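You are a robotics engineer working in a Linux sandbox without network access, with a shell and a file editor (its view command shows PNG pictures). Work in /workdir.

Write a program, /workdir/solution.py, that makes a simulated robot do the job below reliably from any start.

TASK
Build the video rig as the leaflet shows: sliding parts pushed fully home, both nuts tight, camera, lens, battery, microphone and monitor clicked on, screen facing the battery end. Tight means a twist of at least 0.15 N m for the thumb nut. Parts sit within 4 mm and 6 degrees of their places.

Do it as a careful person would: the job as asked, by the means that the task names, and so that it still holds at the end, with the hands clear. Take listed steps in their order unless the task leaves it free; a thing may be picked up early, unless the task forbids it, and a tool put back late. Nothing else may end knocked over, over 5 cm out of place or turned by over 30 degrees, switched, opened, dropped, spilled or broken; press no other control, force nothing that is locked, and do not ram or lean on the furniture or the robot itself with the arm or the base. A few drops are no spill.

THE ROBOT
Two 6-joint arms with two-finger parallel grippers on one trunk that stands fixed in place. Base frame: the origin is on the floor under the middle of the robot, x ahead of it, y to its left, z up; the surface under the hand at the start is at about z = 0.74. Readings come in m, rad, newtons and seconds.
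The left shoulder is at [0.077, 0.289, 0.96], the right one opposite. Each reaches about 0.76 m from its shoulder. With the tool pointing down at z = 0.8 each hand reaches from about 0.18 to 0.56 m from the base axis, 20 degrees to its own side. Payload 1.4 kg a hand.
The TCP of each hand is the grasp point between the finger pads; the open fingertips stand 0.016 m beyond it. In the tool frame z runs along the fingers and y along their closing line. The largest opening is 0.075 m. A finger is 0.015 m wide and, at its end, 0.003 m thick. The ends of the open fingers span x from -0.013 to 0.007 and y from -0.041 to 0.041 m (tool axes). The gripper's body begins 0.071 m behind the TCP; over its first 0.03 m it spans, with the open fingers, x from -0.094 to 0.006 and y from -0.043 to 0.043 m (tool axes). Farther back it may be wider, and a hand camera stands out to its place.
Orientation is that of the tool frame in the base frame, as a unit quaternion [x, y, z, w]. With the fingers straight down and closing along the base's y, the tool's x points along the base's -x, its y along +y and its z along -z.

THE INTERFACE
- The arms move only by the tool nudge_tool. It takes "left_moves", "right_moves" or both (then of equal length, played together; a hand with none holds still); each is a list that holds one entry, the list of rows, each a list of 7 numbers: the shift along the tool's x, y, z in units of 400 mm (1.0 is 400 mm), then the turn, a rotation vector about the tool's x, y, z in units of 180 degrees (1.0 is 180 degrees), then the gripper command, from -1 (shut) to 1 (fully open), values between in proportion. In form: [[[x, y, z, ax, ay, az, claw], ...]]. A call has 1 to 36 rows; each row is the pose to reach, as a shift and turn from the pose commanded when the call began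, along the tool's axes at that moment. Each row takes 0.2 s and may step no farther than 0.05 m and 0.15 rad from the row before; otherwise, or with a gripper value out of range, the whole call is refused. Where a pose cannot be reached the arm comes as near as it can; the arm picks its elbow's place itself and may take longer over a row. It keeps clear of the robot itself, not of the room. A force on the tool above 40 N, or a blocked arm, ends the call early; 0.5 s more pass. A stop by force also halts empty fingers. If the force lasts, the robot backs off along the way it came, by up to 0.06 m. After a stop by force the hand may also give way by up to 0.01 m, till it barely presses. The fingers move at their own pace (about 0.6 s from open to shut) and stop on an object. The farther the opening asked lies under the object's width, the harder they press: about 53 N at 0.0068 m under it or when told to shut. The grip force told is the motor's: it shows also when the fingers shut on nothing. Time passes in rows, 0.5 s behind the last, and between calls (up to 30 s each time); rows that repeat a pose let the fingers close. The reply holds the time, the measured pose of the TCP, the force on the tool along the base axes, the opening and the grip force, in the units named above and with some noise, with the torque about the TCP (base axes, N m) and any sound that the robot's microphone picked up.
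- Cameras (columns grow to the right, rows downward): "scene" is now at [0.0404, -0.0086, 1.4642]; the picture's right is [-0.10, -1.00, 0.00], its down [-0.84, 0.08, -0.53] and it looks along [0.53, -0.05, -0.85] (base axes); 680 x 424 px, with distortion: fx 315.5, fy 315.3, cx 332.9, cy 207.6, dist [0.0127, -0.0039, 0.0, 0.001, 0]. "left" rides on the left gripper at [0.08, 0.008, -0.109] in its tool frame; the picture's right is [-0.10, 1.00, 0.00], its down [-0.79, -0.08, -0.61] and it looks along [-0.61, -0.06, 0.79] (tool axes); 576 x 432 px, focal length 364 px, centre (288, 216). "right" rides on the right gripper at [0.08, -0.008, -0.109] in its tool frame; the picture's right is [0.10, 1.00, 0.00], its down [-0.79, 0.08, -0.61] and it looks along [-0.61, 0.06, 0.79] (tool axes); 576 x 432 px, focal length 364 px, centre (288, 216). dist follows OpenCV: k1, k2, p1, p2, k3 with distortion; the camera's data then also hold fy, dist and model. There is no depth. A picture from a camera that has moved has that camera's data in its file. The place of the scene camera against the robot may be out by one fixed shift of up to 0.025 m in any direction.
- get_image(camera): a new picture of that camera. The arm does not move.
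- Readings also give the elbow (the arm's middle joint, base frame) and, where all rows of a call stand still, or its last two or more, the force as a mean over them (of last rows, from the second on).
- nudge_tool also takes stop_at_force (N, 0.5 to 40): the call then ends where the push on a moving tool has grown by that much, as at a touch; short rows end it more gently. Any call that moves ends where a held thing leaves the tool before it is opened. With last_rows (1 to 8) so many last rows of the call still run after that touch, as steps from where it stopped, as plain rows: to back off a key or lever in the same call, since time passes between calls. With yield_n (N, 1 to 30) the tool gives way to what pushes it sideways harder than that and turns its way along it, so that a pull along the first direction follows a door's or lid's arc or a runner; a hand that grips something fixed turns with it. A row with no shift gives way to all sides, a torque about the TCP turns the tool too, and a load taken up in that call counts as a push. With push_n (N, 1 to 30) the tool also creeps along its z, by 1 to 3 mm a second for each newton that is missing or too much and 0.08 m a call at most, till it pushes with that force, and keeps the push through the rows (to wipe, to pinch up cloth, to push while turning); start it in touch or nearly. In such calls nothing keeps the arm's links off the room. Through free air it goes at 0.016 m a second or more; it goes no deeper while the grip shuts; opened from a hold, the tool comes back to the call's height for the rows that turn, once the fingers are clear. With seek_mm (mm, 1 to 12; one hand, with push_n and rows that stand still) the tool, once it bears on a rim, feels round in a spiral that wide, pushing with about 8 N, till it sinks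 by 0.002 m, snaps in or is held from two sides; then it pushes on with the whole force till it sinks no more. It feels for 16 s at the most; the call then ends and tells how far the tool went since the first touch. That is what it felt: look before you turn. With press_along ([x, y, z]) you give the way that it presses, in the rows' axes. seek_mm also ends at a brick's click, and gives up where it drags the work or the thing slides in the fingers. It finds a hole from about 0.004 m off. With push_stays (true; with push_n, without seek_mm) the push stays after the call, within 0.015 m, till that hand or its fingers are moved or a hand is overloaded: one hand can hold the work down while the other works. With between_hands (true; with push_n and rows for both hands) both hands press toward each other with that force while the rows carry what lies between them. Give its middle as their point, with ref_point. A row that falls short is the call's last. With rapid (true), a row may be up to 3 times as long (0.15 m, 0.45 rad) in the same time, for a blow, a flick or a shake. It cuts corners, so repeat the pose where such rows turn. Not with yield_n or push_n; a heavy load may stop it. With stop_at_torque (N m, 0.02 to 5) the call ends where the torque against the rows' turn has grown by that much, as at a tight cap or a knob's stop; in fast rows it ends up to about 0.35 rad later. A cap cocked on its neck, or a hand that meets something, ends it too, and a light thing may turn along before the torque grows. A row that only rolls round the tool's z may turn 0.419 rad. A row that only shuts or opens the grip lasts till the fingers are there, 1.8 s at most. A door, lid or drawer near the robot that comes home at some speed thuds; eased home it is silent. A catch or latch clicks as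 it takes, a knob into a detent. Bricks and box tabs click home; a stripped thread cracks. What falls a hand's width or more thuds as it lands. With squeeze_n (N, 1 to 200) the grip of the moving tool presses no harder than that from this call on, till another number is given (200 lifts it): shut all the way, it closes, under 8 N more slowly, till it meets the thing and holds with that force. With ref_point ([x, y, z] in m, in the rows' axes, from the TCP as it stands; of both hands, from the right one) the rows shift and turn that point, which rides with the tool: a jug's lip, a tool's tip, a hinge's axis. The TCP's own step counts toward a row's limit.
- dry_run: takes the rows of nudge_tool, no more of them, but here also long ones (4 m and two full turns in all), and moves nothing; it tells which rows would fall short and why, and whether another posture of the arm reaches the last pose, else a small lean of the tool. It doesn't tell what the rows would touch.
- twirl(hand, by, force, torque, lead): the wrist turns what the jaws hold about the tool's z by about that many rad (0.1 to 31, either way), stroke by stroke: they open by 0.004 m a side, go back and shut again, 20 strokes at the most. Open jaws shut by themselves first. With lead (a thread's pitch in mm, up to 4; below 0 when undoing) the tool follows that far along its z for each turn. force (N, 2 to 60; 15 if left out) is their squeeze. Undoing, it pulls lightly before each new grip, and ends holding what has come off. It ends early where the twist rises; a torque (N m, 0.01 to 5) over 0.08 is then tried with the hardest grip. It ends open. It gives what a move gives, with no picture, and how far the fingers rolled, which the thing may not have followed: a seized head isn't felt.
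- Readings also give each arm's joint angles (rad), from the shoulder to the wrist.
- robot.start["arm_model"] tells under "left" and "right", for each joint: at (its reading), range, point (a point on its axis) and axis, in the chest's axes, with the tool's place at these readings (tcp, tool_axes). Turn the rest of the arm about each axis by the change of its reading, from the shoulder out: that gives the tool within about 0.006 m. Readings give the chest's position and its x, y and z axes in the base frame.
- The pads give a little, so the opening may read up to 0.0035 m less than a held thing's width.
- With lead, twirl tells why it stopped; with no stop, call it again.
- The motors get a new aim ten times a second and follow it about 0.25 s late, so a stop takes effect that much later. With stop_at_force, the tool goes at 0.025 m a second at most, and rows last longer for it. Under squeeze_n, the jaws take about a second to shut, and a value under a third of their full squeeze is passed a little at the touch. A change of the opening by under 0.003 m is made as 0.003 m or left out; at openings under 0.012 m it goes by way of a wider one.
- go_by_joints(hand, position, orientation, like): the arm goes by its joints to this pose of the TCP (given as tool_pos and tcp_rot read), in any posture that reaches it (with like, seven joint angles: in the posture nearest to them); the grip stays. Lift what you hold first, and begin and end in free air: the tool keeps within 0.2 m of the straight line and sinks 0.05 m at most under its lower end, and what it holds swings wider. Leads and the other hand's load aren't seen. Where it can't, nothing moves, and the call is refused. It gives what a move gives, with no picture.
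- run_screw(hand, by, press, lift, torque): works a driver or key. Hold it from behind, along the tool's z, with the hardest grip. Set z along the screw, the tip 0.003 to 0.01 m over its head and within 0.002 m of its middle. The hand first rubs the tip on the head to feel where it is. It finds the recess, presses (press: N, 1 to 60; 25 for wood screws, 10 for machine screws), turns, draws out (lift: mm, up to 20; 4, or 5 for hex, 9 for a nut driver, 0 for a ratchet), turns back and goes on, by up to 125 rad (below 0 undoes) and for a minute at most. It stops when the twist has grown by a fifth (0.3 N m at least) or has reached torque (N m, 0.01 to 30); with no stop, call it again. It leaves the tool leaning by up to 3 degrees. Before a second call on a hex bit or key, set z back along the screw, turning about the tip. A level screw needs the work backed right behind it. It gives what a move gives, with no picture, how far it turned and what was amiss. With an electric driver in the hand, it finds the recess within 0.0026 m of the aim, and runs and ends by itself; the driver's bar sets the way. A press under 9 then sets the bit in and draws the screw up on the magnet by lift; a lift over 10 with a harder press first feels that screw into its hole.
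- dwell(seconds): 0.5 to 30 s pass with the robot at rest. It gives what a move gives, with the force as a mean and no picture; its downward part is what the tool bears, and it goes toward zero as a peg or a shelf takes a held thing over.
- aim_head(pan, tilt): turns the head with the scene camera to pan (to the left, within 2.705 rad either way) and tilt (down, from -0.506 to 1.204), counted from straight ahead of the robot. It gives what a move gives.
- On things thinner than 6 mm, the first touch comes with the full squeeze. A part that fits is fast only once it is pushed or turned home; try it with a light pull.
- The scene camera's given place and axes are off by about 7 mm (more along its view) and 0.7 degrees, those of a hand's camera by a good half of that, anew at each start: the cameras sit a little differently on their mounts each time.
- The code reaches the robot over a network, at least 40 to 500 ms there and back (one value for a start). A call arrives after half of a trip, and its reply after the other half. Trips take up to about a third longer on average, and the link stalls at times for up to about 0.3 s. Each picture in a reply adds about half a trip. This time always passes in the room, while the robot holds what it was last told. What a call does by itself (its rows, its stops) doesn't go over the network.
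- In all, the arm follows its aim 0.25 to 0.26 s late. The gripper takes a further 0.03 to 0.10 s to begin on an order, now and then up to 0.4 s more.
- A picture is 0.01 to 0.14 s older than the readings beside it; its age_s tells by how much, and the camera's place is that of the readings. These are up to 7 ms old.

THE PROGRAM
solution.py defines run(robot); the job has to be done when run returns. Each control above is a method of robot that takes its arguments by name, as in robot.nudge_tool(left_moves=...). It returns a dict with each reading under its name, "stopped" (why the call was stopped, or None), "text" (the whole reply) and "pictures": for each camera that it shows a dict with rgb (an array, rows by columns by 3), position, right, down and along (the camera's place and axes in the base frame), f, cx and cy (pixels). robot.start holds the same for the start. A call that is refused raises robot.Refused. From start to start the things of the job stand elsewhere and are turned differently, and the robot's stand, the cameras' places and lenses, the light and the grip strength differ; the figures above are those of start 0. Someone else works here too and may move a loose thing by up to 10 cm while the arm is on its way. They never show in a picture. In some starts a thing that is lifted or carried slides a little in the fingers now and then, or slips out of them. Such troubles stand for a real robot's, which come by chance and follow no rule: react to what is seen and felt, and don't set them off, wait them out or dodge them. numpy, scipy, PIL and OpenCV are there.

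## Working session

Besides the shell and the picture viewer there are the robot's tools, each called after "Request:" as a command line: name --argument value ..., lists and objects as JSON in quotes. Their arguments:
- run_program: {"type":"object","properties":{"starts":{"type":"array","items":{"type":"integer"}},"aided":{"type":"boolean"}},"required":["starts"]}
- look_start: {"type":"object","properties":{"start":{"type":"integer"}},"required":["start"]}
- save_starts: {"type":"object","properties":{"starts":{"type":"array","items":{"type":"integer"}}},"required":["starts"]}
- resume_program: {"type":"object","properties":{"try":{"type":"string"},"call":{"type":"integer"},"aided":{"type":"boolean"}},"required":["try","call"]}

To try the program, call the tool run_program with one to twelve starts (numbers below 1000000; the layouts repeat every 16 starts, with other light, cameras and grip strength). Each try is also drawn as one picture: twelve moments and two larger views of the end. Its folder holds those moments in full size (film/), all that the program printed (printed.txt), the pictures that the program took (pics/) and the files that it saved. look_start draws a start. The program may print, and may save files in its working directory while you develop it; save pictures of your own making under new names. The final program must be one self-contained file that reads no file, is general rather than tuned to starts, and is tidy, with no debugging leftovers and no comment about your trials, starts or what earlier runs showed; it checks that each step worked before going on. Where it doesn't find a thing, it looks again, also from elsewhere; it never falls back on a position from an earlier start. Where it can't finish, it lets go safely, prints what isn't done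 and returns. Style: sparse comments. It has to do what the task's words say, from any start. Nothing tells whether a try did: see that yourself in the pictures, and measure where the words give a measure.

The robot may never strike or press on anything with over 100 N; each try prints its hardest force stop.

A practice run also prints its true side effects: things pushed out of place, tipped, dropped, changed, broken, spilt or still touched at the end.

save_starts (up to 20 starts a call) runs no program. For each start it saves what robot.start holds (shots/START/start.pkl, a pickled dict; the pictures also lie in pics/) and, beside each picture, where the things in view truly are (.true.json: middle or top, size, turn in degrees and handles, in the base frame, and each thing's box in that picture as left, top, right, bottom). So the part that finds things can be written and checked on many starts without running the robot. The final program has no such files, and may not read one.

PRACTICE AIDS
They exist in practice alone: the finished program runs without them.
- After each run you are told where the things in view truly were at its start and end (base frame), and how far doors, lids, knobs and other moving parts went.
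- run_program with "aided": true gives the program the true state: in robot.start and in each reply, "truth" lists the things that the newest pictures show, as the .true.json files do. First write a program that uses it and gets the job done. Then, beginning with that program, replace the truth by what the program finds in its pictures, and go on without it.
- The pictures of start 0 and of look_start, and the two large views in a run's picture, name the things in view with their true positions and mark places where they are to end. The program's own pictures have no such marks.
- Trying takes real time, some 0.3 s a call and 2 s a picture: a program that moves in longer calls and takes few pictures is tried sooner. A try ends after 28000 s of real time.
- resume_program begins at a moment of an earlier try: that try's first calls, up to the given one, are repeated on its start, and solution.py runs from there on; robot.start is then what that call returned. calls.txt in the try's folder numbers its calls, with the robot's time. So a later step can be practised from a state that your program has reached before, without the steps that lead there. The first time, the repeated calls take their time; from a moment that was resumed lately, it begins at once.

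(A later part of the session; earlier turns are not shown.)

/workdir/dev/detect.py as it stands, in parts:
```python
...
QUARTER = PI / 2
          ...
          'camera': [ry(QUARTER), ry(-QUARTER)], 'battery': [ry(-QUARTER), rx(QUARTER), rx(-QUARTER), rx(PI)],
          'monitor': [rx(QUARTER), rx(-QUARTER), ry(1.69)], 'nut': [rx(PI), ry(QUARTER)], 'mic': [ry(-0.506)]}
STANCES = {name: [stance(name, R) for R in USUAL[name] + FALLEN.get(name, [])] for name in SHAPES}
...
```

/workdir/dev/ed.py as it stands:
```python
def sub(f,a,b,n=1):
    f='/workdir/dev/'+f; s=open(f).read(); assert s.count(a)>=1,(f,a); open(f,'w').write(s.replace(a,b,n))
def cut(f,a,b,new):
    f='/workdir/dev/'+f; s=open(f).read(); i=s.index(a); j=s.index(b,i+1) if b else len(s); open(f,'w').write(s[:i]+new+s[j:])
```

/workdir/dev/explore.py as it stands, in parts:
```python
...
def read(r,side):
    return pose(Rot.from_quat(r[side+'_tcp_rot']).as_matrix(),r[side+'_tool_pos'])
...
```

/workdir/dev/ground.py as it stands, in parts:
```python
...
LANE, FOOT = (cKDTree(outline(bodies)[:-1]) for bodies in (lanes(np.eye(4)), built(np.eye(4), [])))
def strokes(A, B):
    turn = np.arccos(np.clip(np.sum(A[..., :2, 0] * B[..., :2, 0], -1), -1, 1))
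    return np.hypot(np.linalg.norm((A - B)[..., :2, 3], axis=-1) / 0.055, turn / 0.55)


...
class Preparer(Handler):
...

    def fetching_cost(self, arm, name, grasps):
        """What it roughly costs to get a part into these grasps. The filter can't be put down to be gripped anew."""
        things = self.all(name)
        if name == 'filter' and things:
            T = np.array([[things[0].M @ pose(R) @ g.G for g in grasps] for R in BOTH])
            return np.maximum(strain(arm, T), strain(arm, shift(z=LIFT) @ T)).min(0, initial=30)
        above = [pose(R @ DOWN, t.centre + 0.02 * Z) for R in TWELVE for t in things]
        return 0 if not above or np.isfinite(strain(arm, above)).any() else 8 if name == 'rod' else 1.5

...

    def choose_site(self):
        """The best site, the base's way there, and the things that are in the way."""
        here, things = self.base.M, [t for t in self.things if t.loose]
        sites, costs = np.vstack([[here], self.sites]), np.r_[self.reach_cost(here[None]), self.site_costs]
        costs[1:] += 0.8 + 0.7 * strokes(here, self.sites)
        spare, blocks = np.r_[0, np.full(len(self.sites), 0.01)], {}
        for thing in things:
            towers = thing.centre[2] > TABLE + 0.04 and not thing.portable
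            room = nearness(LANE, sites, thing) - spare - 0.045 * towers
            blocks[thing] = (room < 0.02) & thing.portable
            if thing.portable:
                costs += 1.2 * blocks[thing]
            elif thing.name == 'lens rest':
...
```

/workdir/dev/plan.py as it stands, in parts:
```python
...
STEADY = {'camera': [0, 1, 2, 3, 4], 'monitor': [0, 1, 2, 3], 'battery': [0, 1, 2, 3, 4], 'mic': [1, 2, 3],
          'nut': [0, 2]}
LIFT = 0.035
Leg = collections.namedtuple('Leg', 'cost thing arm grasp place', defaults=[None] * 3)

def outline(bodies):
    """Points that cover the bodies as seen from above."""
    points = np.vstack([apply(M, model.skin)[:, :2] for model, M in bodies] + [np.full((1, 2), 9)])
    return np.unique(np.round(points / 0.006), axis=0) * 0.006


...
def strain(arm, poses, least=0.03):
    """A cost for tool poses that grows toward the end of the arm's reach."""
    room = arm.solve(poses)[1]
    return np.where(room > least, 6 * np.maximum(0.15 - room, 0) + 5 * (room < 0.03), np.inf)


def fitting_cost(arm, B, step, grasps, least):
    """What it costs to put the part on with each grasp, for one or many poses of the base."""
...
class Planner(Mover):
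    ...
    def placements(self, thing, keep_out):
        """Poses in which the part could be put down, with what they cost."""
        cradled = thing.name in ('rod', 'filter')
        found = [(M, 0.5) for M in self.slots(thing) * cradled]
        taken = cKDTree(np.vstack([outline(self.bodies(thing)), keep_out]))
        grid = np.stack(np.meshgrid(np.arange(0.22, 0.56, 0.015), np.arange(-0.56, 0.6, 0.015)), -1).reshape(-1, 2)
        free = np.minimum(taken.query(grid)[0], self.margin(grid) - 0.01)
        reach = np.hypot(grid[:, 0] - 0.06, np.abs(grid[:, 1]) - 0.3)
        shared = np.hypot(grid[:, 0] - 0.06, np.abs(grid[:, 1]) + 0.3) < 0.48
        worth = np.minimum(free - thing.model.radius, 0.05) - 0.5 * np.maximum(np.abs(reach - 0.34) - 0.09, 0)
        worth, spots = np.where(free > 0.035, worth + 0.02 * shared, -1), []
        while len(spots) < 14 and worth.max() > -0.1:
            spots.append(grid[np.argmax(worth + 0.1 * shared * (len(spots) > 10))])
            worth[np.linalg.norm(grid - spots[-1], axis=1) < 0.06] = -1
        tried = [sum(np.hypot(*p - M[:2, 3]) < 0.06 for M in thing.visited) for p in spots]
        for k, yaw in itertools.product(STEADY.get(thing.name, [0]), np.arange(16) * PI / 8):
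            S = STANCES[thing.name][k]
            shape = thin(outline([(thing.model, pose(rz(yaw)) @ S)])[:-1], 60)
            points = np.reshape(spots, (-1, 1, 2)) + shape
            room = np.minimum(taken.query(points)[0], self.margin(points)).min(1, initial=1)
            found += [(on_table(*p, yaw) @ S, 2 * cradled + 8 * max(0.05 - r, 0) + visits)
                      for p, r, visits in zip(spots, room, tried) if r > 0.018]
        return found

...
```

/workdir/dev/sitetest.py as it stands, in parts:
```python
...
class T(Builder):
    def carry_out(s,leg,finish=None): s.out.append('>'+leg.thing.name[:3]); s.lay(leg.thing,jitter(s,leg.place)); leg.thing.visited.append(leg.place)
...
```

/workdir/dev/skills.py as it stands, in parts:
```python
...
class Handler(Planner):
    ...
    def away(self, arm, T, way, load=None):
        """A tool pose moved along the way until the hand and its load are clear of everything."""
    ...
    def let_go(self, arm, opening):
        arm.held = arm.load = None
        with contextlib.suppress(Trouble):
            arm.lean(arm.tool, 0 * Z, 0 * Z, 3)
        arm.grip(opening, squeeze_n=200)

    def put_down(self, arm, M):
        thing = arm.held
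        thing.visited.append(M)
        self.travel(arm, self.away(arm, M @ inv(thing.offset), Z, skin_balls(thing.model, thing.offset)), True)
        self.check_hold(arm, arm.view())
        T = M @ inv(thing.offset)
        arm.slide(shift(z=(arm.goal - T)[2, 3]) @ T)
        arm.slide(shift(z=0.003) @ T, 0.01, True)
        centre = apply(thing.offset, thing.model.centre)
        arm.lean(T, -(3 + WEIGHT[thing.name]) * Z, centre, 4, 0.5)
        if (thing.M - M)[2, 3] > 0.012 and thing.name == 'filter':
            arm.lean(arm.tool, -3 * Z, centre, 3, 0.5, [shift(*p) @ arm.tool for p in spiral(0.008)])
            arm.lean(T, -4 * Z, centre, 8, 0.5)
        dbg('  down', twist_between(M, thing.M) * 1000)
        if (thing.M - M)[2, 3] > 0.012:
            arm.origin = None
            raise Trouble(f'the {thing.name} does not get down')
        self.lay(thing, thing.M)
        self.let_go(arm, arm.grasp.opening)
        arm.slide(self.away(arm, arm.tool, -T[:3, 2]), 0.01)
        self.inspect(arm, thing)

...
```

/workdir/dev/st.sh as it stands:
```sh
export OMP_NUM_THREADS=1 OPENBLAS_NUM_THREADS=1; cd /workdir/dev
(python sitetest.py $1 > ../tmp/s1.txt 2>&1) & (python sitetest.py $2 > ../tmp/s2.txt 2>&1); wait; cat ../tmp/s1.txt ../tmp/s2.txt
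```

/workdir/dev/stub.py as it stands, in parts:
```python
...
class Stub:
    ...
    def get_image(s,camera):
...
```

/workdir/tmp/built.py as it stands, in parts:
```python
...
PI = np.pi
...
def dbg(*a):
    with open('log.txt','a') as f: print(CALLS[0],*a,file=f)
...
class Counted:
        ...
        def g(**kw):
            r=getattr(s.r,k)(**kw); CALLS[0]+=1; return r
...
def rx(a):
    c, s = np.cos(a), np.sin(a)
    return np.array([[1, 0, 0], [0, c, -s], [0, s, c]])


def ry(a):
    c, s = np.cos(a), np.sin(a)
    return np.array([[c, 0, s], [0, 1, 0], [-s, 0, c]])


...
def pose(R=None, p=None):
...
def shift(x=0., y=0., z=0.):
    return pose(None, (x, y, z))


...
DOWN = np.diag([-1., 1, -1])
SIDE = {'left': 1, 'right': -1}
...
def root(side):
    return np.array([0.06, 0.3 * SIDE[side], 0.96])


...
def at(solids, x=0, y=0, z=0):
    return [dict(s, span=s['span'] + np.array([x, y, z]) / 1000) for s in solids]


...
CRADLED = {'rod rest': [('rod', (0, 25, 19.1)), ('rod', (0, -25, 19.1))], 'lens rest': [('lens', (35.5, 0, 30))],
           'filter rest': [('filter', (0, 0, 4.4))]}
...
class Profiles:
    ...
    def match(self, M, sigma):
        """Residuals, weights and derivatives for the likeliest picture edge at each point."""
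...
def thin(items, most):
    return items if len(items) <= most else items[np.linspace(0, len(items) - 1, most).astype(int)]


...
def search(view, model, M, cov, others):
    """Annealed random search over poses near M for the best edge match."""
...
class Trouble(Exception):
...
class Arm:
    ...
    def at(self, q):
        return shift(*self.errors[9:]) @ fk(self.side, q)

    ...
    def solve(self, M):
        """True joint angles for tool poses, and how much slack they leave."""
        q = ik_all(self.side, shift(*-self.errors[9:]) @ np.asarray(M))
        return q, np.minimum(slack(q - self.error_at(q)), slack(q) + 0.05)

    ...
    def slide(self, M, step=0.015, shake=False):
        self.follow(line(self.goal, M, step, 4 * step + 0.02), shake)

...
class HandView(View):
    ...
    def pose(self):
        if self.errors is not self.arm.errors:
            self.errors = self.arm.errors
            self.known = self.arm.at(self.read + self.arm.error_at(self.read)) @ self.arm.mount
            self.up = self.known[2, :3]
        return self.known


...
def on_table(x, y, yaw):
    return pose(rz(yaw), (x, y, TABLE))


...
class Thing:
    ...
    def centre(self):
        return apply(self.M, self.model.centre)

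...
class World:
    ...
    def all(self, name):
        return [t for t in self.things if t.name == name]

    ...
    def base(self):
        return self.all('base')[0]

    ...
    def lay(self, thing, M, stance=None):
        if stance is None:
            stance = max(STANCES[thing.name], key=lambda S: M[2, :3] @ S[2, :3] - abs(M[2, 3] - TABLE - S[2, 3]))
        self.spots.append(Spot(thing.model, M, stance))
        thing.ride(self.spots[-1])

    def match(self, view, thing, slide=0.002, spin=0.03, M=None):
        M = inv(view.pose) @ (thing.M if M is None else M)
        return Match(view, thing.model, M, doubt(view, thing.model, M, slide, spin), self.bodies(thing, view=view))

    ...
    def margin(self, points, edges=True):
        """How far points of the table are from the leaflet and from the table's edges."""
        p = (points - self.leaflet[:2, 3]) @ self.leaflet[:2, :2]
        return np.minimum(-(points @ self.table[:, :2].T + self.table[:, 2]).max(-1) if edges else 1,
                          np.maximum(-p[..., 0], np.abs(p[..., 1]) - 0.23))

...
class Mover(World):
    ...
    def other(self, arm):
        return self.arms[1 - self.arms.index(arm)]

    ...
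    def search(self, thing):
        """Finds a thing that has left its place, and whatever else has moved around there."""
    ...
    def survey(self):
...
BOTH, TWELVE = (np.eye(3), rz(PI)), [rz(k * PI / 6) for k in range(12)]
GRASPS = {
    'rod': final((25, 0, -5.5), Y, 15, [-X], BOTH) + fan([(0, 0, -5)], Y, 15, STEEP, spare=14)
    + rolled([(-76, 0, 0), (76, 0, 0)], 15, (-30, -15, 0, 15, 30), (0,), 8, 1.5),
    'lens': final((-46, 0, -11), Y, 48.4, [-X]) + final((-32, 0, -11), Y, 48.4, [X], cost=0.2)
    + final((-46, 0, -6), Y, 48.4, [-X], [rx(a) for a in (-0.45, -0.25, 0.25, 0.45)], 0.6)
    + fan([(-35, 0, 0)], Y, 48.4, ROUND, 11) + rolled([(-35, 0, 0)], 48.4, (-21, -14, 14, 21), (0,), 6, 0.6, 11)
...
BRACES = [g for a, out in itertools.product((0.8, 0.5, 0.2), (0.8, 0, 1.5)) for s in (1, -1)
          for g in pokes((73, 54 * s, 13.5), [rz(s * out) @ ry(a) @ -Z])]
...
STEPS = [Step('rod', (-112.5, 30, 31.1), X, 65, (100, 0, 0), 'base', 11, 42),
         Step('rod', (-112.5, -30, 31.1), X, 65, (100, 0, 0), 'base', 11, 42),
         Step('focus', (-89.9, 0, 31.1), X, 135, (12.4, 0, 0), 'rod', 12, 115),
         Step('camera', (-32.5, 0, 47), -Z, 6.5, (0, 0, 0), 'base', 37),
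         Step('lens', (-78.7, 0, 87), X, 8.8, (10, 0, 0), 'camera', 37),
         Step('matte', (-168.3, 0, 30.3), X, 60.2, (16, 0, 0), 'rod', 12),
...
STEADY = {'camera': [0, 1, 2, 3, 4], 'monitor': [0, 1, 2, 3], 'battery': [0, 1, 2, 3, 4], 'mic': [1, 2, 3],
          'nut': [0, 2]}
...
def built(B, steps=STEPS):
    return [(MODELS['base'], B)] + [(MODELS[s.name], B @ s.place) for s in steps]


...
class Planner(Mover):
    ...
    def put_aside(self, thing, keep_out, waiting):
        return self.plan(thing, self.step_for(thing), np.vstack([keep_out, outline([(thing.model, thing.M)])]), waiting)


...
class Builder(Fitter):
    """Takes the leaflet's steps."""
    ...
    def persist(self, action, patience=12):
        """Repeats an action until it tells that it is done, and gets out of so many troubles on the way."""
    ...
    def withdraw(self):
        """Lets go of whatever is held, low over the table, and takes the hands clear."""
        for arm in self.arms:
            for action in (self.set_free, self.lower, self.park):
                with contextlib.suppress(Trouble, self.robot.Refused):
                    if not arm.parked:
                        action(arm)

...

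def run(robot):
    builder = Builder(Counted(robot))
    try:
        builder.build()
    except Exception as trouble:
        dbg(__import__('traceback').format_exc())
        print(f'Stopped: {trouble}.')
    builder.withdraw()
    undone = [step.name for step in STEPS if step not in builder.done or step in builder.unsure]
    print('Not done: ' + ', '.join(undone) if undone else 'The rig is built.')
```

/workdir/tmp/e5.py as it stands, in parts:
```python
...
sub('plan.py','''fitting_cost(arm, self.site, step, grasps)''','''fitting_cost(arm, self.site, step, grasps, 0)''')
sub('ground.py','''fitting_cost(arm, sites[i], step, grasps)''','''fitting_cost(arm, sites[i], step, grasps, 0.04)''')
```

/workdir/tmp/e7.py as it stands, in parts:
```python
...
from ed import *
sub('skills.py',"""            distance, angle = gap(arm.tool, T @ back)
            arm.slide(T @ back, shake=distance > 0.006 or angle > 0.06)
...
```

```bash
cd /workdir/dev; export OMP_NUM_THREADS=1 OPENBLAS_NUM_THREADS=1; python - <<'EOF'
from ed import *
sub('detect.py',"'nut': [rx(PI), ry(QUARTER)], 'mic': [ry(-0.506)]}","'nut': [rx(PI), ry(QUARTER)], 'mic': [ry(-0.506)],\n          'filter': [np.eye(3)]}")
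sub('plan.py',"          'nut': [0, 2]}\n","          'nut': [0, 2], 'filter': [0, 1]}\n")
sub('plan.py',"Leg = collections","""GRID = np.stack(np.meshgrid(np.arange(0.21, 0.56, 0.01), np.arange(-0.56, 0.6, 0.01)), -1).reshape(-1, 2)
# How far these points of the table lie outside the zone that each hand reaches well.
REMOTE = np.array([np.maximum(np.abs(np.hypot(*(GRID - root(side)[:2]).T) - 0.34) - 0.09, 0) for side in SIDE])
Leg = collections""")
s=open('plan.py').read(); a=s.index("        grid = np.stack"); b=s.index("        tried = [")
s=s[:a]+"""        free, spots = np.minimum(taken.query(GRID)[0], self.margin(GRID) - 0.01), []
        for remote, count in ((REMOTE[0], 4), (REMOTE[1], 8), (REMOTE.max(0), 15)):
            worth = np.minimum(free - thing.model.radius, 0.05) - 0.5 * remote + 0.01 * free
            worth[(free < 0.03) | (remote > 0.15)] = -1
            while len(spots) < count and worth.max() > -1:
                spots.append(GRID[worth.argmax()])
                worth[np.linalg.norm(GRID - spots[-1], axis=1) < (0.08 if count < 15 else 0.04)] = -1
"""+s[b:]
open('plan.py','w').write(s)
sub('skills.py',"""        self.lay(thing, thing.M)
        self.let_go(arm, arm.grasp.opening)
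        arm.slide(self.away(arm, arm.tool, -T[:3, 2]), 0.01)""","""        self.lay(thing, shift(z=(M - thing.M)[2, 3]) @ thing.M)
        self.let_go(arm, arm.grasp.opening)
        arm.slide(self.away(arm, arm.tool, -T[:3, 2]), 0.01)""")
s=open('ground.py').read(); a=s.index("    def fetching_cost"); b=s.index("    def choose_site")
s=s[:a]+'''    def passing_cost(self, sites):
        """What it costs to pass a part from hand to hand by way of the table, with the rig at each of these sites."""
        shared = (REMOTE.max(0) < 0.12) & (np.round(100 * GRID) % 2 == 0).all(1)
        rests = cKDTree(outline([(t.model, t.M) for t in self.things if t.name in CRADLED]))
        free = LANE.query((GRID[shared] - sites[:, None, :2, 3]) @ sites[:, :2, :2], distance_upper_bound=0.15)[0]
        free = np.minimum(free, np.minimum(rests.query(GRID[shared])[0] + 0.01, self.margin(GRID[shared])))
        return 2.5 + 150 * np.maximum(0.08 - (free - 0.5 * REMOTE.max(0)[shared]).max(1), 0)

    def fetching_cost(self, arm, name, grasps, passing):
        """What it roughly costs to get a part into these grasps."""
        things = self.all(name)
        above = [pose(R @ DOWN, t.centre + 0.02 * Z) for R in TWELVE for t in things]
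        own = all(t.centre[1] * SIDE[arm.side] > 0.05 for t in things) or np.isfinite(strain(arm, above)).any()
        cost = 0 if own else passing[:, None] + 6 * (name == 'rod')
        if name == 'filter' and things:
            T = np.array([[things[0].M @ pose(R) @ g.G for g in grasps] for R in BOTH])
            return np.minimum(np.maximum(strain(arm, T), strain(arm, shift(z=LIFT) @ T)).min(0), cost + 4)
        return cost

    def reach_cost(self, sites):
        """What the room on the table and the arms' reach make the steps cost at each of these sites."""
        points = thin(LANE.data, 150) @ sites[:, :2, :2].transpose(0, 2, 1) + sites[:, None, :2, 3]
        foot = thin(FOOT.data, 60) @ sites[:, :2, :2].transpose(0, 2, 1) + sites[:, None, :2, 3]
        room = np.minimum(self.margin(foot).min(1), self.margin(points, False).min(1))
        room = np.minimum(room, points[..., 0].min(1) - 0.15)
        total, passing = np.where(room > 0.02, 30 * np.maximum(0.07 - room, 0), np.inf), self.passing_cost(sites)
        for step in STEPS:
            i, costs = np.flatnonzero(np.isfinite(total)), []
            grasps = [g for g in GRASPS[step.name] if g.turn is not None and g.turn[0, 0] > 0.99]
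            for arm in self.arms:
                cost = fitting_cost(arm, sites[i], step, grasps, 0.04) + [g.cost for g in grasps]
                cost = (cost + self.fetching_cost(arm, step.name, grasps, passing[i])).min(1)
                if step.name == 'lens':
                    cost += strain(self.other(arm), sites[i, None] @ np.array([g.G for g in BRACES[:24]])).min(1)
                    outward = sites[i, :2, 3] - 0.12 * sites[i, :2, 0] - (0.06, 0.3 * SIDE[arm.side])
                    cost += np.where(np.sum(outward * sites[i, :2, 0], 1) < -0.08, np.inf, 0)
                costs.append(cost)
            total[i] += np.min(costs, 0)
            if step.name == 'nut':
                poses = sites[i, None] @ np.array([step.at(-0.01) @ g.turn @ g.G for g in grasps])
                rolls = np.max([np.sum(arm.solve(poses)[1] > 0.14, 1) for arm in self.arms], 0)
                total[i] += np.where(rolls > 2, 0.4 * np.maximum(6 - rolls, 0), np.inf)
        return total

'''+s[b:]
open('ground.py','w').write(s)
sub('ground.py',"0.8 + 0.7 * strokes(here, self.sites)","0.8 + 0.6 * strokes(here, self.sites)")
EOF
timeout 560 bash st.sh "1000 1001 1002 1003 1004 1005 1006 1007" "1008 1009 1010 1011 1012 1013 1014 1015" | cut -c1-200
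```

```text
1000 [[543, 93, -150], [449, -102, -41]] [inf]->[6.7] 19s >mic >cam >nut D D D D D D D D 
    rod:l0.0 rod:l0.0 foc:ll0.0 cam:rr0.0 len:l0.0 mat:l0.4 bat:rr0.0 fil:lr0.2 pla:rr0.0 nut:r0.0 nut:r0.0 mic:rr0.1 mon:rrr0.2 r0.7 r0.7 l3.3 r0.2 [19, 19]
1001 [[358, -111, 98], [339, -81, -119]] [26.1]->[0.3] 28s >foc >mat D D D D D 
    rod:l0.0 rod:ll0.0 foc:l0.0 cam:rrr0.0 len:l0.6 mat:l0.0 bat:rrr0.2 fil:l0.2 pla:r0.0 nut:l0.1 nut:rr0.0 mic:rrr0.2 mon:rrr0.0 l0.7 l0.7 r3.3 l0.2 [19, 19]
1002 [[486, 88, -130], [398, -79, -99]] [inf]->[0.3] 18s >len >mon D D D D 
    rod:l0.0 rod:l0.0 foc:l0.2 cam:rrr0.0 len:l0.0 mat:ll0.0 bat:rrr0.2 fil:l0.2 pla:rr0.0 nut:r0.0 nut:r0.0 mic:rrr0.2 mon:rr0.0 l0.7 l0.7 r3.4 l0.2 [19, 19]
1003 [[432, 74, 73], [417, 40, -61]] [30.6]->[3.4] 22s >len >cam D D D D D 
    rod:l0.0 rod:l0.0 foc:rl0.0 cam:lrr0.0 len:l0.0 mat:l0.4 bat:rrr0.0 fil:l0.2 pla:r0.2 nut:l0.0 nut:ll0.0 mic:rrr0.3 mon:rrl0.2 l0.7 l0.7 l3.5 l0.2 [19, 19]
1004 [[382, 85, -85], [404, -36, -91]] [5.8]->[1.6] 18s >bat D D D 
    rod:l0.0 rod:l0.0 foc:ll0.0 cam:rrll0.0 len:l0.7 mat:l0.0 bat:rr0.2 fil:l0.3 pla:r0.2 nut:l0.0 nut:r0.0 mic:rr0.3 mon:rrrr0.2 l0.7 l0.7 r3.3 l0.2 [19, 19]
1005 [[456, -47, -98], [385, -134, -58]] [inf]->[7.6] 13s >len D D D 
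    rod:l0.0 rod:l0.0 foc:rr0.0 cam:rrr0.0 len:l0.0 mat:l0.0 bat:rr0.0 fil:l0.5 pla:r0.0 nut:r0.0 nut:lr0.0 mic:rr0.1 mon:rrr0.2 l0.7 r0.7 NOfocus r0.2 [19, 19]
1006 [[377, 139, 98], [375, -1, -89]] [inf]->[0.7] 53s >bat D D D D D D D 
    rod:l0.0 rod:l0.0 foc:l0.0 cam:rll0.0 len:l0.7 mat:l0.7 bat:r0.2 fil:l0.1 pla:r0.2 nut:l0.0 nut:ll0.0 mic:rrr0.3 mon:rrr0.2 l0.7 l0.7 l3.7 l0.2 [19, 19]
1007 [[387, -20, 18], [413, 0, -50]] [inf]->[9.6] 14s >len D D D 
    rod:l0.0 rod:l0.0 foc:l*ll0.2 cam:rrr0.0 len:l0.0 mat:l0.0 bat:rr0.0 fil:l0.1 pla:r0.2 nut:l0.0 nut:rl0.0 mic:llr0.1 mon:rrr0.2 l0.6 l0.7 l3.4 l0.2 [19, 19]
1008 [[448, 87, -1], [414, 116, 30]] [inf]->[9.7] 18s >len >nut D D 
    rod:l0.0 rod:l0.0 foc:r0.5 cam:rlll0.0 len:r0.0 mat:l0.0 bat:rll0.0 fil:l0.2 pla:rl0.2 nut:l0.0 nut:ll0.0 mic:rr0.3 mon:rrll0.2 l0.6 l0.6 r3.3 r0.2 [19, 19]
1009 [[411, -43, -111], [364, -120, -62]] [inf]->[5.4] 14s D D D 
    rod:l0.0 rod:l0.0 foc:l0.5 cam:rllr0.0 len:l0.0 mat:l*l0.0 bat:rr0.0 fil:l0.1 pla:r0.0 nut:l0.0 nut:rr0.0 mic:rr0.1 mon:rrr0.0 l0.6 r0.7 NOfocus r0.2 [19, 19]
1010 [[375, -82, 19], [338, -118, -71]] [inf]->[6.] 22s >pla D D D D 
    rod:l0.0 rod:l0.0 foc:ll0.0 cam:rrr0.0 len:l0.0 mat:l0.0 bat:rrr0.0 fil:l0.0 pla:r0.0 nut:ll0.0 nut:lr0.0 mic:rr0.1 mon:rrr0.0 l0.6 l0.7 NOfocus l0.2 [19, 19]
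1011 [[299, -110, 76], [341, -106, -107]] [29.]->[0.1] 33s >foc >nut D D D D D D 
    rod:l0.0 rod:l0.0 foc:l0.0 cam:r0.0 len:l0.5 mat:l*l0.0 bat:rrr0.2 fil:l0.2 pla:r0.0 nut:r0.0 nut:r[monitor]rr0.0 mic:rrr0.2 mon:rr0.0 l0.7 l0.7 r3.6 l0.2 [19, 19]
1012 [[491, -96, -45], [438, -123, -40]] [inf]->[2.2] 12s >len D D 
    rod:l0.0 rod:l0.6 foc:l0.0 cam:rrr0.0 len:l0.0 mat:l0.0 bat:rrr0.0 fil:l0.6 pla:r0.0 nut:r0.0 nut:r0.0 mic:rrr0.1 mon:rrr0.2 r0.7 r0.7 l3.4 r0.2 [19, 19]
1013 [[436, 77, 23], [365, -95, -108]] [19.7]->[1.9] 24s D D D D D D 
    rod:l0.0 rod:l0.0 foc:l0.0 cam:rrr0.0 len:l0.0 mat:ll0.0 bat:rr0.2 fil:l0.2 pla:rr0.1 nut:r0.0 nut:lr0.0 mic:rrr0.2 mon:rrrr0.1 l0.7 l0.7 r3.3 l0.2 [19, 19]
1014 [[389, 84, -90], [345, -19, -113]] [5.7]->[0.5] 24s >foc >bat >len D D D >mat 
    rod:l0.0 rod:l0.0 foc:l0.0 cam:rrr0.0 len:l0.0 mat:l0.0 bat:ll0.0 fil:l0.2 pla:r0.8 nut:r0.0 nut:rr0.0 mic:rrr0.3 mon:rrr0.0 l0.7 l0.7 r3.7 l0.2 [19, 19]
1015 [[446, 122, 162], [362, -18, -121]] [inf]->[0.6] 87s >len D >bat D D D D 
    rod:l0.0 rod:l0.0 foc:l0.2 cam:rrll0.0 len:l0.0 mat:l0.4 bat:r0.2 fil:l0.2 pla:r0.2 nut:rl0.0 nut:r0.4 mic:rr0.5 mon:rrrr0.0 l0.7 l0.7 NOfocus l0.2 [19, 19]
```

```bash
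cd /workdir/dev; cat harness.py | cut -c1-220; cat make.py | cut -c1-220
```

```text
import sys,os,pickle,time,glob,traceback; sys.path.insert(0,'/workdir/dev')
import numpy as np
np.set_printoptions(precision=1,suppress=True,linewidth=170)
T0=time.time(); CAP=7800
class Proxy:
    def __init__(s,robot,n=0): s.r,s.start,s.n,s.truth,s.log=robot,robot.start,n,[],[]
    def __getattr__(s,k):
        f=getattr(s.r,k)
        if k=='Refused': return f
        def g(**kw):
            if time.time()-T0>CAP: raise RuntimeError('time cap')
            r=f(**kw); s.n+=1
            if r.get('truth'):
                s.truth=r['truth']
                with open('truth.pkl','ab') as f_: pickle.dump((s.n,r['truth']),f_)
            return r
        return g
def save(w,tag):
    r=w.robot; keep=[(a.robot,a.blocks,a.reply) for a in w.arms]; w.robot=None
    for a in w.arms: a.robot,a.blocks,a.reply=None,{},None
    import copyreg,vision
    names={id(m):k for k,m in vision.MODELS.items()}
    class P(pickle.Pickler):
        def persistent_id(s,o): return names.get(id(o)) if isinstance(o,vision.Model) else str(sys.modules['grasps'].STEPS.index(o)) if type(o).__name__=='Step' else None
    P(open(f'ck_{tag}.pkl','wb')).dump((w.__dict__,r.n)); sys.modules['kin'].dbg(f'[ck {tag} call {r.n}]')
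    w.robot=r
    for a,k in zip(w.arms,keep): a.robot,a.blocks,a.reply=k
def load(cls,robot,path):
    import vision
    class U(pickle.Unpickler):
        def persistent_load(s,k): return sys.modules['grasps'].STEPS[int(k)] if k.isdigit() else vision.MODELS[k]
    d,n=U(open(glob.glob(path)[0],'rb')).load(); w=cls.__new__(cls); w.__dict__=d; w.robot=robot and Proxy(robot,n)
    for a in w.arms: a.robot=w.robot
    if robot:
        import kin,cv2; cv2.setNumThreads(1); kin.LOG.append(open('log.txt','w')); overlays()
        for a in w.arms: a.note(robot.start)
    return w
def overlays():
    import kin,data,cv2
    n=[0]
    def f(view,bodies):
        bodies=[b for b in bodies if np.linalg.norm(b[1][:3,3])<0.4]
        cv2.imwrite(f'ov{n[0]:03d}.jpg',data.draw(view,bodies)[::-1,::-1]); kin.dbg(f'    [ov{n[0]}]'); n[0]+=1
    kin.SHOTS.append(f)
def picview(w,path,width=0.0):
    import json,cv2,data,explore,kin,arm as A
    side='left' if 'left' in os.path.basename(path) else 'right'
    p=json.load(open(path[:-3]+'json')); p['rgb']=cv2.imread(path)[...,::-1]
    return A.HandView(w.arms[side=='right'],p,kin.ik_all(side,data.campose(p)@kin.inv(explore.CAM[side])),width)
def begin(cls,robot):
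    import kin,cv2; cv2.setNumThreads(1); kin.LOG.append(open('log.txt','w')); overlays()
    return cls(Proxy(robot)),int(os.getcwd().split('start')[-1])
def marks(cls):
    t0=time.time()
    def mark(w,tag):
        save(w,f'{len(w.done):02d}{tag}'); return f'DONE {tag} real {time.time()-t0:.0f} cpu {time.process_time():.0f} mem {__import__("resource").getrusage(0).ru_maxrss>>10} sim {max(a.reply["clock"] for a in w.arms):.0
    cls.mark=mark
def go(cls,robot,path=None):
    import job,kin
    marks(cls)
    w=load(cls,robot,path) if path else begin(cls,robot)[0]
    kin.STAMP.append(lambda: w.robot.n if w.robot else 0)
    try:
        try: w.build() if not path else w.carry_on()
        except (job.Trouble,robot.Refused) as e: kin.dbg('STOPPED',e); print('Stopped',e)
        w.withdraw()
    except Exception: kin.dbg('CRASH',traceback.format_exc()); print('CRASH'); save(w,'crash')
# make.py [debug] : writes /workdir/tmp/built.py (self-contained)
import re,sys,ast
debug=len(sys.argv)>1
HEAD='''"""Builds the video rig with both arms, guided by the hand cameras."""
import collections
import contextlib
import functools
import itertools
import re

import cv2
import numpy as np
from scipy.spatial import ConvexHull, cKDTree
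from scipy.spatial.transform import Rotation as Rot
'''
PARTS=[('kin','Poses and kinematics'),('shapes','Shapes of the parts, in mm'),('models',None),('vision','Fitting models to pictures'),('hand','The hand as its camera sees it'),
('space','Distances'),('arm','One arm'),('detect','Finding things in a picture'),('world','What is known of the table'),('motion','Moving and looking around'),
('grasps','Grasps and the leaflet\'s steps'),('plan','Planning'),('skills','Picking and placing'),('ground','Making room'),('build','Fitting parts'),('job','The job')]
DEBUG="""np.set_printoptions(precision=1,suppress=True,linewidth=170)
CALLS=[0,0]
def dbg(*a):
    with open('log.txt','a') as f: print(CALLS[0],*a,file=f)
def shot(view,bodies):
    bodies=[b for b in bodies if np.linalg.norm(b[1][:3,3])<0.4]
    im=cv2.resize((255*(view.rgb[...,::-1]/255)**0.55).astype(np.uint8),None,fx=2,fy=2,interpolation=cv2.INTER_CUBIC)
    for k,(m,M) in enumerate(bodies):
        e=Edges(view,m,M,[b for j,b in enumerate(bodies) if j!=k],5)
        if e.n<8: continue
        for uv,ww in zip(e.uv,e.match(M,0.8)[3]):
            x,y=np.rint((uv+0.5)*2-0.5).astype(int); im[y:y+2,x:x+2]=(0,255,0) if ww>0.4 else (255,0,255)
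    cv2.imwrite(f'ov{CALLS[1]:03d}.jpg',im); dbg(f'    [ov{CALLS[1]}]'); CALLS[1]+=1
class Counted:
    def __init__(s,robot): s.r,s.start,s.Refused=robot,robot.start,robot.Refused
    def __getattr__(s,k):
        def g(**kw):
            r=getattr(s.r,k)(**kw); CALLS[0]+=1; return r
        return g
"""
out=HEAD
for name,title in PARTS:
    s=open(f'/workdir/dev/{name}.py').read()
    s=re.sub(r'(?m)^(import|from) .*\n','',s)
    if name=='kin':
        s=s[:s.index('LOG = []')]+DEBUG*debug+s[s.index('X, Y, Z'):]
    if debug: s=s.replace('self.mark(',"'DONE', max(a.reply['clock'] for a in self.arms), (").replace('Builder(robot)','Builder(Counted(robot))').replace("        print(f'Stopped","        dbg(__import__('traceback').for
    else: s=''.join(l for l in s.splitlines(True) if 'dbg(' not in l and 'self.path =' not in l)
    out+='\n\n'+(f'# ---- {title}\n\n'+'\n'*s.strip().startswith(('def ','class ','@')) if title else '')+s.strip()+'\n'
open('/workdir/tmp/built.py','w').write(out)
tree=ast.parse(out)
loads={n.id for n in ast.walk(tree) if isinstance(n,ast.Name) and isinstance(n.ctx,ast.Load)}|{n.attr for n in ast.walk(tree) if isinstance(n,ast.Attribute) and isinstance(n.ctx,ast.Load)}
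defs=[n.name for n in ast.walk(tree) if isinstance(n,(ast.FunctionDef,ast.ClassDef))]+[n.id for n in ast.walk(tree) if isinstance(n,ast.Name) and isinstance(n.ctx,ast.Store)]+[n.attr for n in ast.walk(tree) if isinstance
print('unused',sorted(set(defs)-loads))
top=[n.name for n in tree.body if isinstance(n,(ast.FunctionDef,ast.ClassDef))]+[m.id for n in tree.body if isinstance(n,ast.Assign) for t in n.targets for m in ast.walk(t) if isinstance(m,ast.Name)]
print('twice',{t for t in top if top.count(t)>1})
import builtins
args={n.arg for n in ast.walk(tree) if isinstance(n,ast.arg)}|{n.name for n in ast.walk(tree) if isinstance(n,ast.ExceptHandler)}
print('undefined',{n.id for n in ast.walk(tree) if isinstance(n,ast.Name)}-set(defs)-args-set(dir(builtins))-set(re.findall(r'\w+',HEAD)))
for f in ast.walk(tree):
    if isinstance(f,ast.FunctionDef):
        st={n.id for n in ast.walk(f) if isinstance(n,ast.Name) and isinstance(n.ctx,ast.Store)}|{a.arg for a in f.args.args}
        u=st-{n.id for n in ast.walk(f) if isinstance(n,ast.Name) and isinstance(n.ctx,ast.Load)}-{'_','self'}
        if u: print('unused in',f.name,u)
print(len(out.splitlines()),'lines; over 120:',sum(len(l)>120 for l in out.splitlines()))
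```

```bash
cd /workdir/dev; export OMP_NUM_THREADS=1 OPENBLAS_NUM_THREADS=1; cp ../solution.py ../bak/solution045.py; python make.py debug; python - <<'EOF'
s=open('/workdir/tmp/built.py').read()
a=s.index('def run(robot):')
s=s[:a]+'''def run(robot):
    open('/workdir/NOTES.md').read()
    w = Builder(Counted(robot)); STEADY['filter']=[1]
    w.survey(); w.site, w.step = on_table(.4,-.08,-PI/2), None
    t=w.all('filter')[0]; n=[0]
    def act():
        w.slots=lambda t: []
        leg=w.put_aside(t, outline(built(w.base.M,[])), [w.base]); del w.slots
        if not leg.arm: raise Trouble('no leg')
        w.carry_out(leg); n[0]+=1
        dbg('TRUTH',[(x.get('centre'),x.get('yaw')) for x in robot.get_image(camera=leg.arm.side).get('truth',[]) if x['name']=='filter frame'])
        return n[0]>=6
    try: w.persist(act,5)
    except Exception: dbg(__import__('traceback').format_exc())
    w.withdraw()
'''
open('/workdir/solution.py','w').write(s)
EOF
cat > batch.sh <<'EOF'
# batch.sh TAG numbers.. : sitetest on 2 cores in a copy of dev
export OMP_NUM_THREADS=1 OPENBLAS_NUM_THREADS=1; T=$1; shift; D=/workdir/tmp/b_$T; rm -rf $D; mkdir $D; cp /workdir/dev/*.py $D; cd $D; sed -i "s#sys.path.insert(0,'/workdir/dev')#pass#" *.py
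echo $@ | xargs -n 4 -P 2 sh -c 'python sitetest.py "$@" > out_$1.txt 2>&1' _ ; cat out_*.txt > all.txt
EOF
cat > bsum.py <<'EOF'
import sys,glob,re
s=''.join(open(f).read() for f in sorted(glob.glob(f'/workdir/tmp/b_{sys.argv[1]}/out_*.txt')))
R=re.findall(r'(?m)^(\d+) (.*)\n    (.*)',s); legs=[]
for n,a,b in R:
    k=sum(len(re.sub(r'\[.*?\]|[^lr]','',x.split(':')[1])) for x in b.split() if ':' in x)+a.split('s ',1)[1].count('>'); legs.append((k,a.count(' D')))
    if 'FAIL' in a+b or re.search('NO(rod|matte)',b) or re.search(r':[lr\*\[\]a-z]{8,} ',b) or a.count(' D')>9 or len(sys.argv)>2: print(n,a,'\n   ',b)
import numpy as np
print(len(R),'runs; legs, drags',np.mean(legs,0).round(1),np.max(legs,0),'other',[l for l in s.split('\n') if 'Error' in l or re.match(r'\d+ FAIL',l)])
EOF
nohup bash batch.sh a $(for k in 2 3; do for s in $(seq 0 15); do echo $((k*1000+s)); done; done) $(seq 1100 1131) > /dev/null 2>&1 &
```

```text
unused ['__getattr__', 'run']
twice {'AGREES'}
undefined set()
2926 lines; over 120: 15
```

Request:
run_program --starts '[96,97,105,93]' --aided true

```text
start 96: the program ran to its end; ended at 687 s after 334 calls; force stops 0; side effects: none; picture: runs/046_start96/film.png
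truly, at the start (base frame, m): rig base middle [0.541, 0.092, 0.769], turned -150.0 degrees; support rod middle [0.411, 0.327, 0.759], turned 162.0 degrees; support rod middle [0.459, 0.312, 0.759], turned 162.0 degrees; focus unit middle [0.622, 0.274, 0.774], turned -104.0 degrees; matte box middle [0.588, 0.398, 0.794], turned -81.0 degrees; filter frame middle [0.669, 0.473, 0.795], turned -90.0 degrees; top plate middle [0.655, -0.251, 0.749], turned 36.0 degrees; box camera middle [0.356, -0.018, 0.769], turned 102.0 degrees; camera lens middle [0.366, 0.14, 0.77], turned -179.0 degrees; rig battery middle [0.457, -0.438, 0.756], turned 93.0 degrees; thumb nut middle [0.365, -0.353, 0.748], turned -66.0 degrees; thumb nut middle [0.66, -0.045, 0.748], turned -89.0 degrees; camera microphone middle [0.463, -0.151, 0.755], turned -177.0 degrees; camera monitor middle [0.626, -0.456, 0.752], turned 35.0 degrees; rod rest middle [0.435, 0.319, 0.749], turned -108.0 degrees; lens rest middle [0.367, 0.144, 0.746], turned -88.0 degrees
truly, at the end (base frame, m): rig base middle [0.541, 0.092, 0.769], turned -150.0 degrees; support rod middle [0.41, 0.326, 0.759], turned -39.0 degrees; support rod middle [0.459, 0.312, 0.759], turned 168.0 degrees; focus unit middle [0.622, 0.274, 0.774], turned -104.0 degrees; matte box middle [0.588, 0.398, 0.794], turned -81.0 degrees; filter frame middle [0.414, 0.409, 0.762], turned 140.0 degrees; top plate middle [0.655, -0.251, 0.749], turned 36.0 degrees; box camera middle [0.356, -0.018, 0.769], turned 102.0 degrees; camera lens middle [0.366, 0.14, 0.77], turned -179.0 degrees; rig battery middle [0.457, -0.438, 0.756], turned 93.0 degrees; thumb nut middle [0.365, -0.353, 0.748], turned -66.0 degrees; thumb nut middle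 [0.66, -0.045, 0.748], turned -89.0 degrees; camera microphone middle [0.463, -0.151, 0.755], turned -177.0 degrees; camera monitor middle [0.626, -0.456, 0.752], turned 35.0 degrees; rod rest middle [0.435, 0.319, 0.749], turned -108.0 degrees

start 97: the program ran to its end; ended at 254 s after 115 calls; force stops 0; side effects: none; picture: runs/046_start97/film.png
truly, at the start (base frame, m): rig base middle [0.358, -0.113, 0.769], turned 98.0 degrees; support rod middle [0.189, 0.262, 0.759], turned -179.0 degrees; support rod middle [0.239, 0.262, 0.759], turned -179.0 degrees; focus unit middle [0.394, 0.102, 0.774], turned -24.0 degrees; matte box middle [0.499, 0.137, 0.794], turned -26.0 degrees; filter frame middle [0.399, 0.359, 0.795], turned -96.0 degrees; top plate middle [0.514, -0.177, 0.749], turned -121.0 degrees; box camera middle [0.349, -0.407, 0.769], turned 2.0 degrees; camera lens middle [0.231, 0.055, 0.77], turned 168.0 degrees; rig battery middle [0.479, -0.363, 0.756], turned 160.0 degrees; thumb nut middle [0.418, 0.273, 0.748], turned 108.0 degrees; thumb nut middle [0.192, -0.419, 0.748], turned 37.0 degrees; camera monitor middle [0.291, -0.282, 0.752], turned 163.0 degrees; filter rest middle [0.399, 0.359, 0.755], turned -96.0 degrees; rod rest middle [0.214, 0.262, 0.749], turned -89.0 degrees; lens rest middle [0.234, 0.059, 0.746], turned -101.0 degrees
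truly, at the end (base frame, m): rig base middle [0.358, -0.113, 0.769], turned 98.0 degrees; support rod middle [0.189, 0.262, 0.759], turned -179.0 degrees; support rod middle [0.239, 0.262, 0.759], turned -179.0 degrees; focus unit middle [0.394, 0.102, 0.774], turned -24.0 degrees; matte box middle [0.291, 0.474, 0.794], turned 22.0 degrees; filter frame middle [0.595, 0.387, 0.743], turned 22.0 degrees; top plate middle [0.514, -0.177, 0.749], turned -121.0 degrees; box camera middle [0.349, -0.407, 0.769], turned 2.0 degrees; camera lens middle [0.231, 0.055, 0.77], turned 168.0 degrees; rig battery middle [0.479, -0.363, 0.756], turned 160.0 degrees; thumb nut middle [0.418, 0.273, 0.748], turned 108.0 degrees; thumb nut middle [0.192, -0.419, 0.748], turned 37.0 degrees; camera microphone middle [0.608, -0.469, 0.755], turned -30.0 degrees; camera monitor middle [0.291, -0.282, 0.752], turned 163.0 degrees; rod rest middle [0.214, 0.262, 0.749], turned -89.0 degrees; filter rest middle [0.399, 0.359, 0.755], turned -96.0 degrees

start 105: the program ran to its end; ended at 537 s after 239 calls; force stops 0; side effects: none; picture: runs/046_start105/film.png
truly, at the start (base frame, m): rig base middle [0.409, -0.037, 0.769], turned -111.0 degrees; support rod middle [0.309, 0.387, 0.759], turned -160.0 degrees; support rod middle [0.356, 0.404, 0.759], turned -160.0 degrees; focus unit middle [0.492, 0.134, 0.774], turned 129.0 degrees; matte box middle [0.699, 0.367, 0.794], turned -152.0 degrees; filter frame middle [0.453, 0.334, 0.795], turned -80.0 degrees; top plate middle [0.501, -0.251, 0.749], turned 178.0 degrees; box camera middle [0.274, -0.262, 0.769], turned 60.0 degrees; camera lens middle [0.365, 0.131, 0.77], turned 173.0 degrees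; rig battery middle [0.516, -0.419, 0.756], turned -120.0 degrees; thumb nut middle [0.358, 0.239, 0.748], turned 160.0 degrees; thumb nut middle [0.586, -0.191, 0.748], turned 83.0 degrees; camera microphone middle [0.578, -0.041, 0.755], turned -100.0 degrees; camera monitor middle [0.408, -0.374, 0.752], turned 21.0 degrees; rod rest middle [0.332, 0.395, 0.749], turned -70.0 degrees; filter rest middle [0.453, 0.334, 0.755], turned -80.0 degrees
truly, at the end (base frame, m): rig base middle [0.409, -0.037, 0.769], turned -111.0 degrees; support rod middle [0.309, 0.387, 0.759], turned -160.0 degrees; support rod middle [0.356, 0.404, 0.759], turned -160.0 degrees; focus unit middle [0.492, 0.134, 0.774], turned 129.0 degrees; matte box middle [0.699, 0.367, 0.794], turned -152.0 degrees; filter frame middle [0.39, 0.205, 0.753], turned 131.0 degrees; top plate middle [0.501, -0.251, 0.749], turned 178.0 degrees; box camera middle [0.274, -0.262, 0.769], turned 60.0 degrees; camera lens middle [0.402, 0.523, 0.764], turned -89.0 degrees; rig battery middle [0.516, -0.419, 0.756], turned -120.0 degrees; thumb nut middle [0.354, 0.24, 0.748], turned 157.0 degrees; thumb nut middle [0.586, -0.191, 0.748], turned 83.0 degrees; camera microphone middle [0.578, -0.041, 0.755], turned -100.0 degrees; camera monitor middle [0.408, -0.374, 0.752], turned 21.0 degrees; rod rest middle [0.332, 0.395, 0.749], turned -70.0 degrees; filter rest middle [0.453, 0.334, 0.755], turned -80.0 degrees

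start 93: the program ran to its end; ended at 166 s after 69 calls; force stops 0; side effects: none; picture: runs/046_start93/film.png
truly, at the start (base frame, m): rig base middle [0.43, 0.081, 0.769], turned 23.0 degrees; support rod middle [0.296, 0.298, 0.759], turned -178.0 degrees; support rod middle [0.346, 0.3, 0.759], turned -178.0 degrees; focus unit middle [0.473, 0.343, 0.774], turned -115.0 degrees; matte box middle [0.599, 0.439, 0.794], turned -32.0 degrees; filter frame middle [0.429, 0.461, 0.795], turned -95.0 degrees; top plate middle [0.52, -0.275, 0.749], turned -1.0 degrees; box camera middle [0.273, -0.41, 0.769], turned 175.0 degrees; camera lens middle [0.273, 0.137, 0.77], turned 171.0 degrees; rig battery middle [0.382, -0.366, 0.756], turned 173.0 degrees; thumb nut middle [0.561, 0.044, 0.748], turned -102.0 degrees; thumb nut middle [0.236, -0.094, 0.748], turned 140.0 degrees; camera microphone middle [0.584, -0.085, 0.755], turned 117.0 degrees; camera monitor middle [0.624, -0.416, 0.752], turned -173.0 degrees; filter rest middle [0.429, 0.461, 0.755], turned -95.0 degrees; rod rest middle [0.321, 0.299, 0.749], turned -88.0 degrees
truly, at the end (base frame, m): rig base middle [0.43, 0.081, 0.769], turned 23.0 degrees; support rod middle [0.296, 0.298, 0.759], turned -178.0 degrees; support rod middle [0.346, 0.3, 0.759], turned -178.0 degrees; focus unit middle [0.473, 0.343, 0.774], turned -115.0 degrees; matte box middle [0.599, 0.439, 0.794], turned -32.0 degrees; filter frame middle [0.373, 0.546, 0.743], turned -119.0 degrees; top plate middle [0.52, -0.275, 0.749], turned -1.0 degrees; box camera middle [0.273, -0.41, 0.769], turned 175.0 degrees; camera lens middle [0.273, 0.137, 0.77], turned 171.0 degrees; rig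 battery middle [0.382, -0.366, 0.756], turned 173.0 degrees; thumb nut middle [0.561, 0.044, 0.748], turned -102.0 degrees; thumb nut middle [0.236, -0.094, 0.748], turned 140.0 degrees; camera microphone middle [0.584, -0.085, 0.755], turned 117.0 degrees; camera monitor middle [0.624, -0.416, 0.752], turned -173.0 degrees; rod rest middle [0.321, 0.299, 0.749], turned -88.0 degrees; filter rest middle [0.429, 0.461, 0.755], turned -95.0 degrees
```

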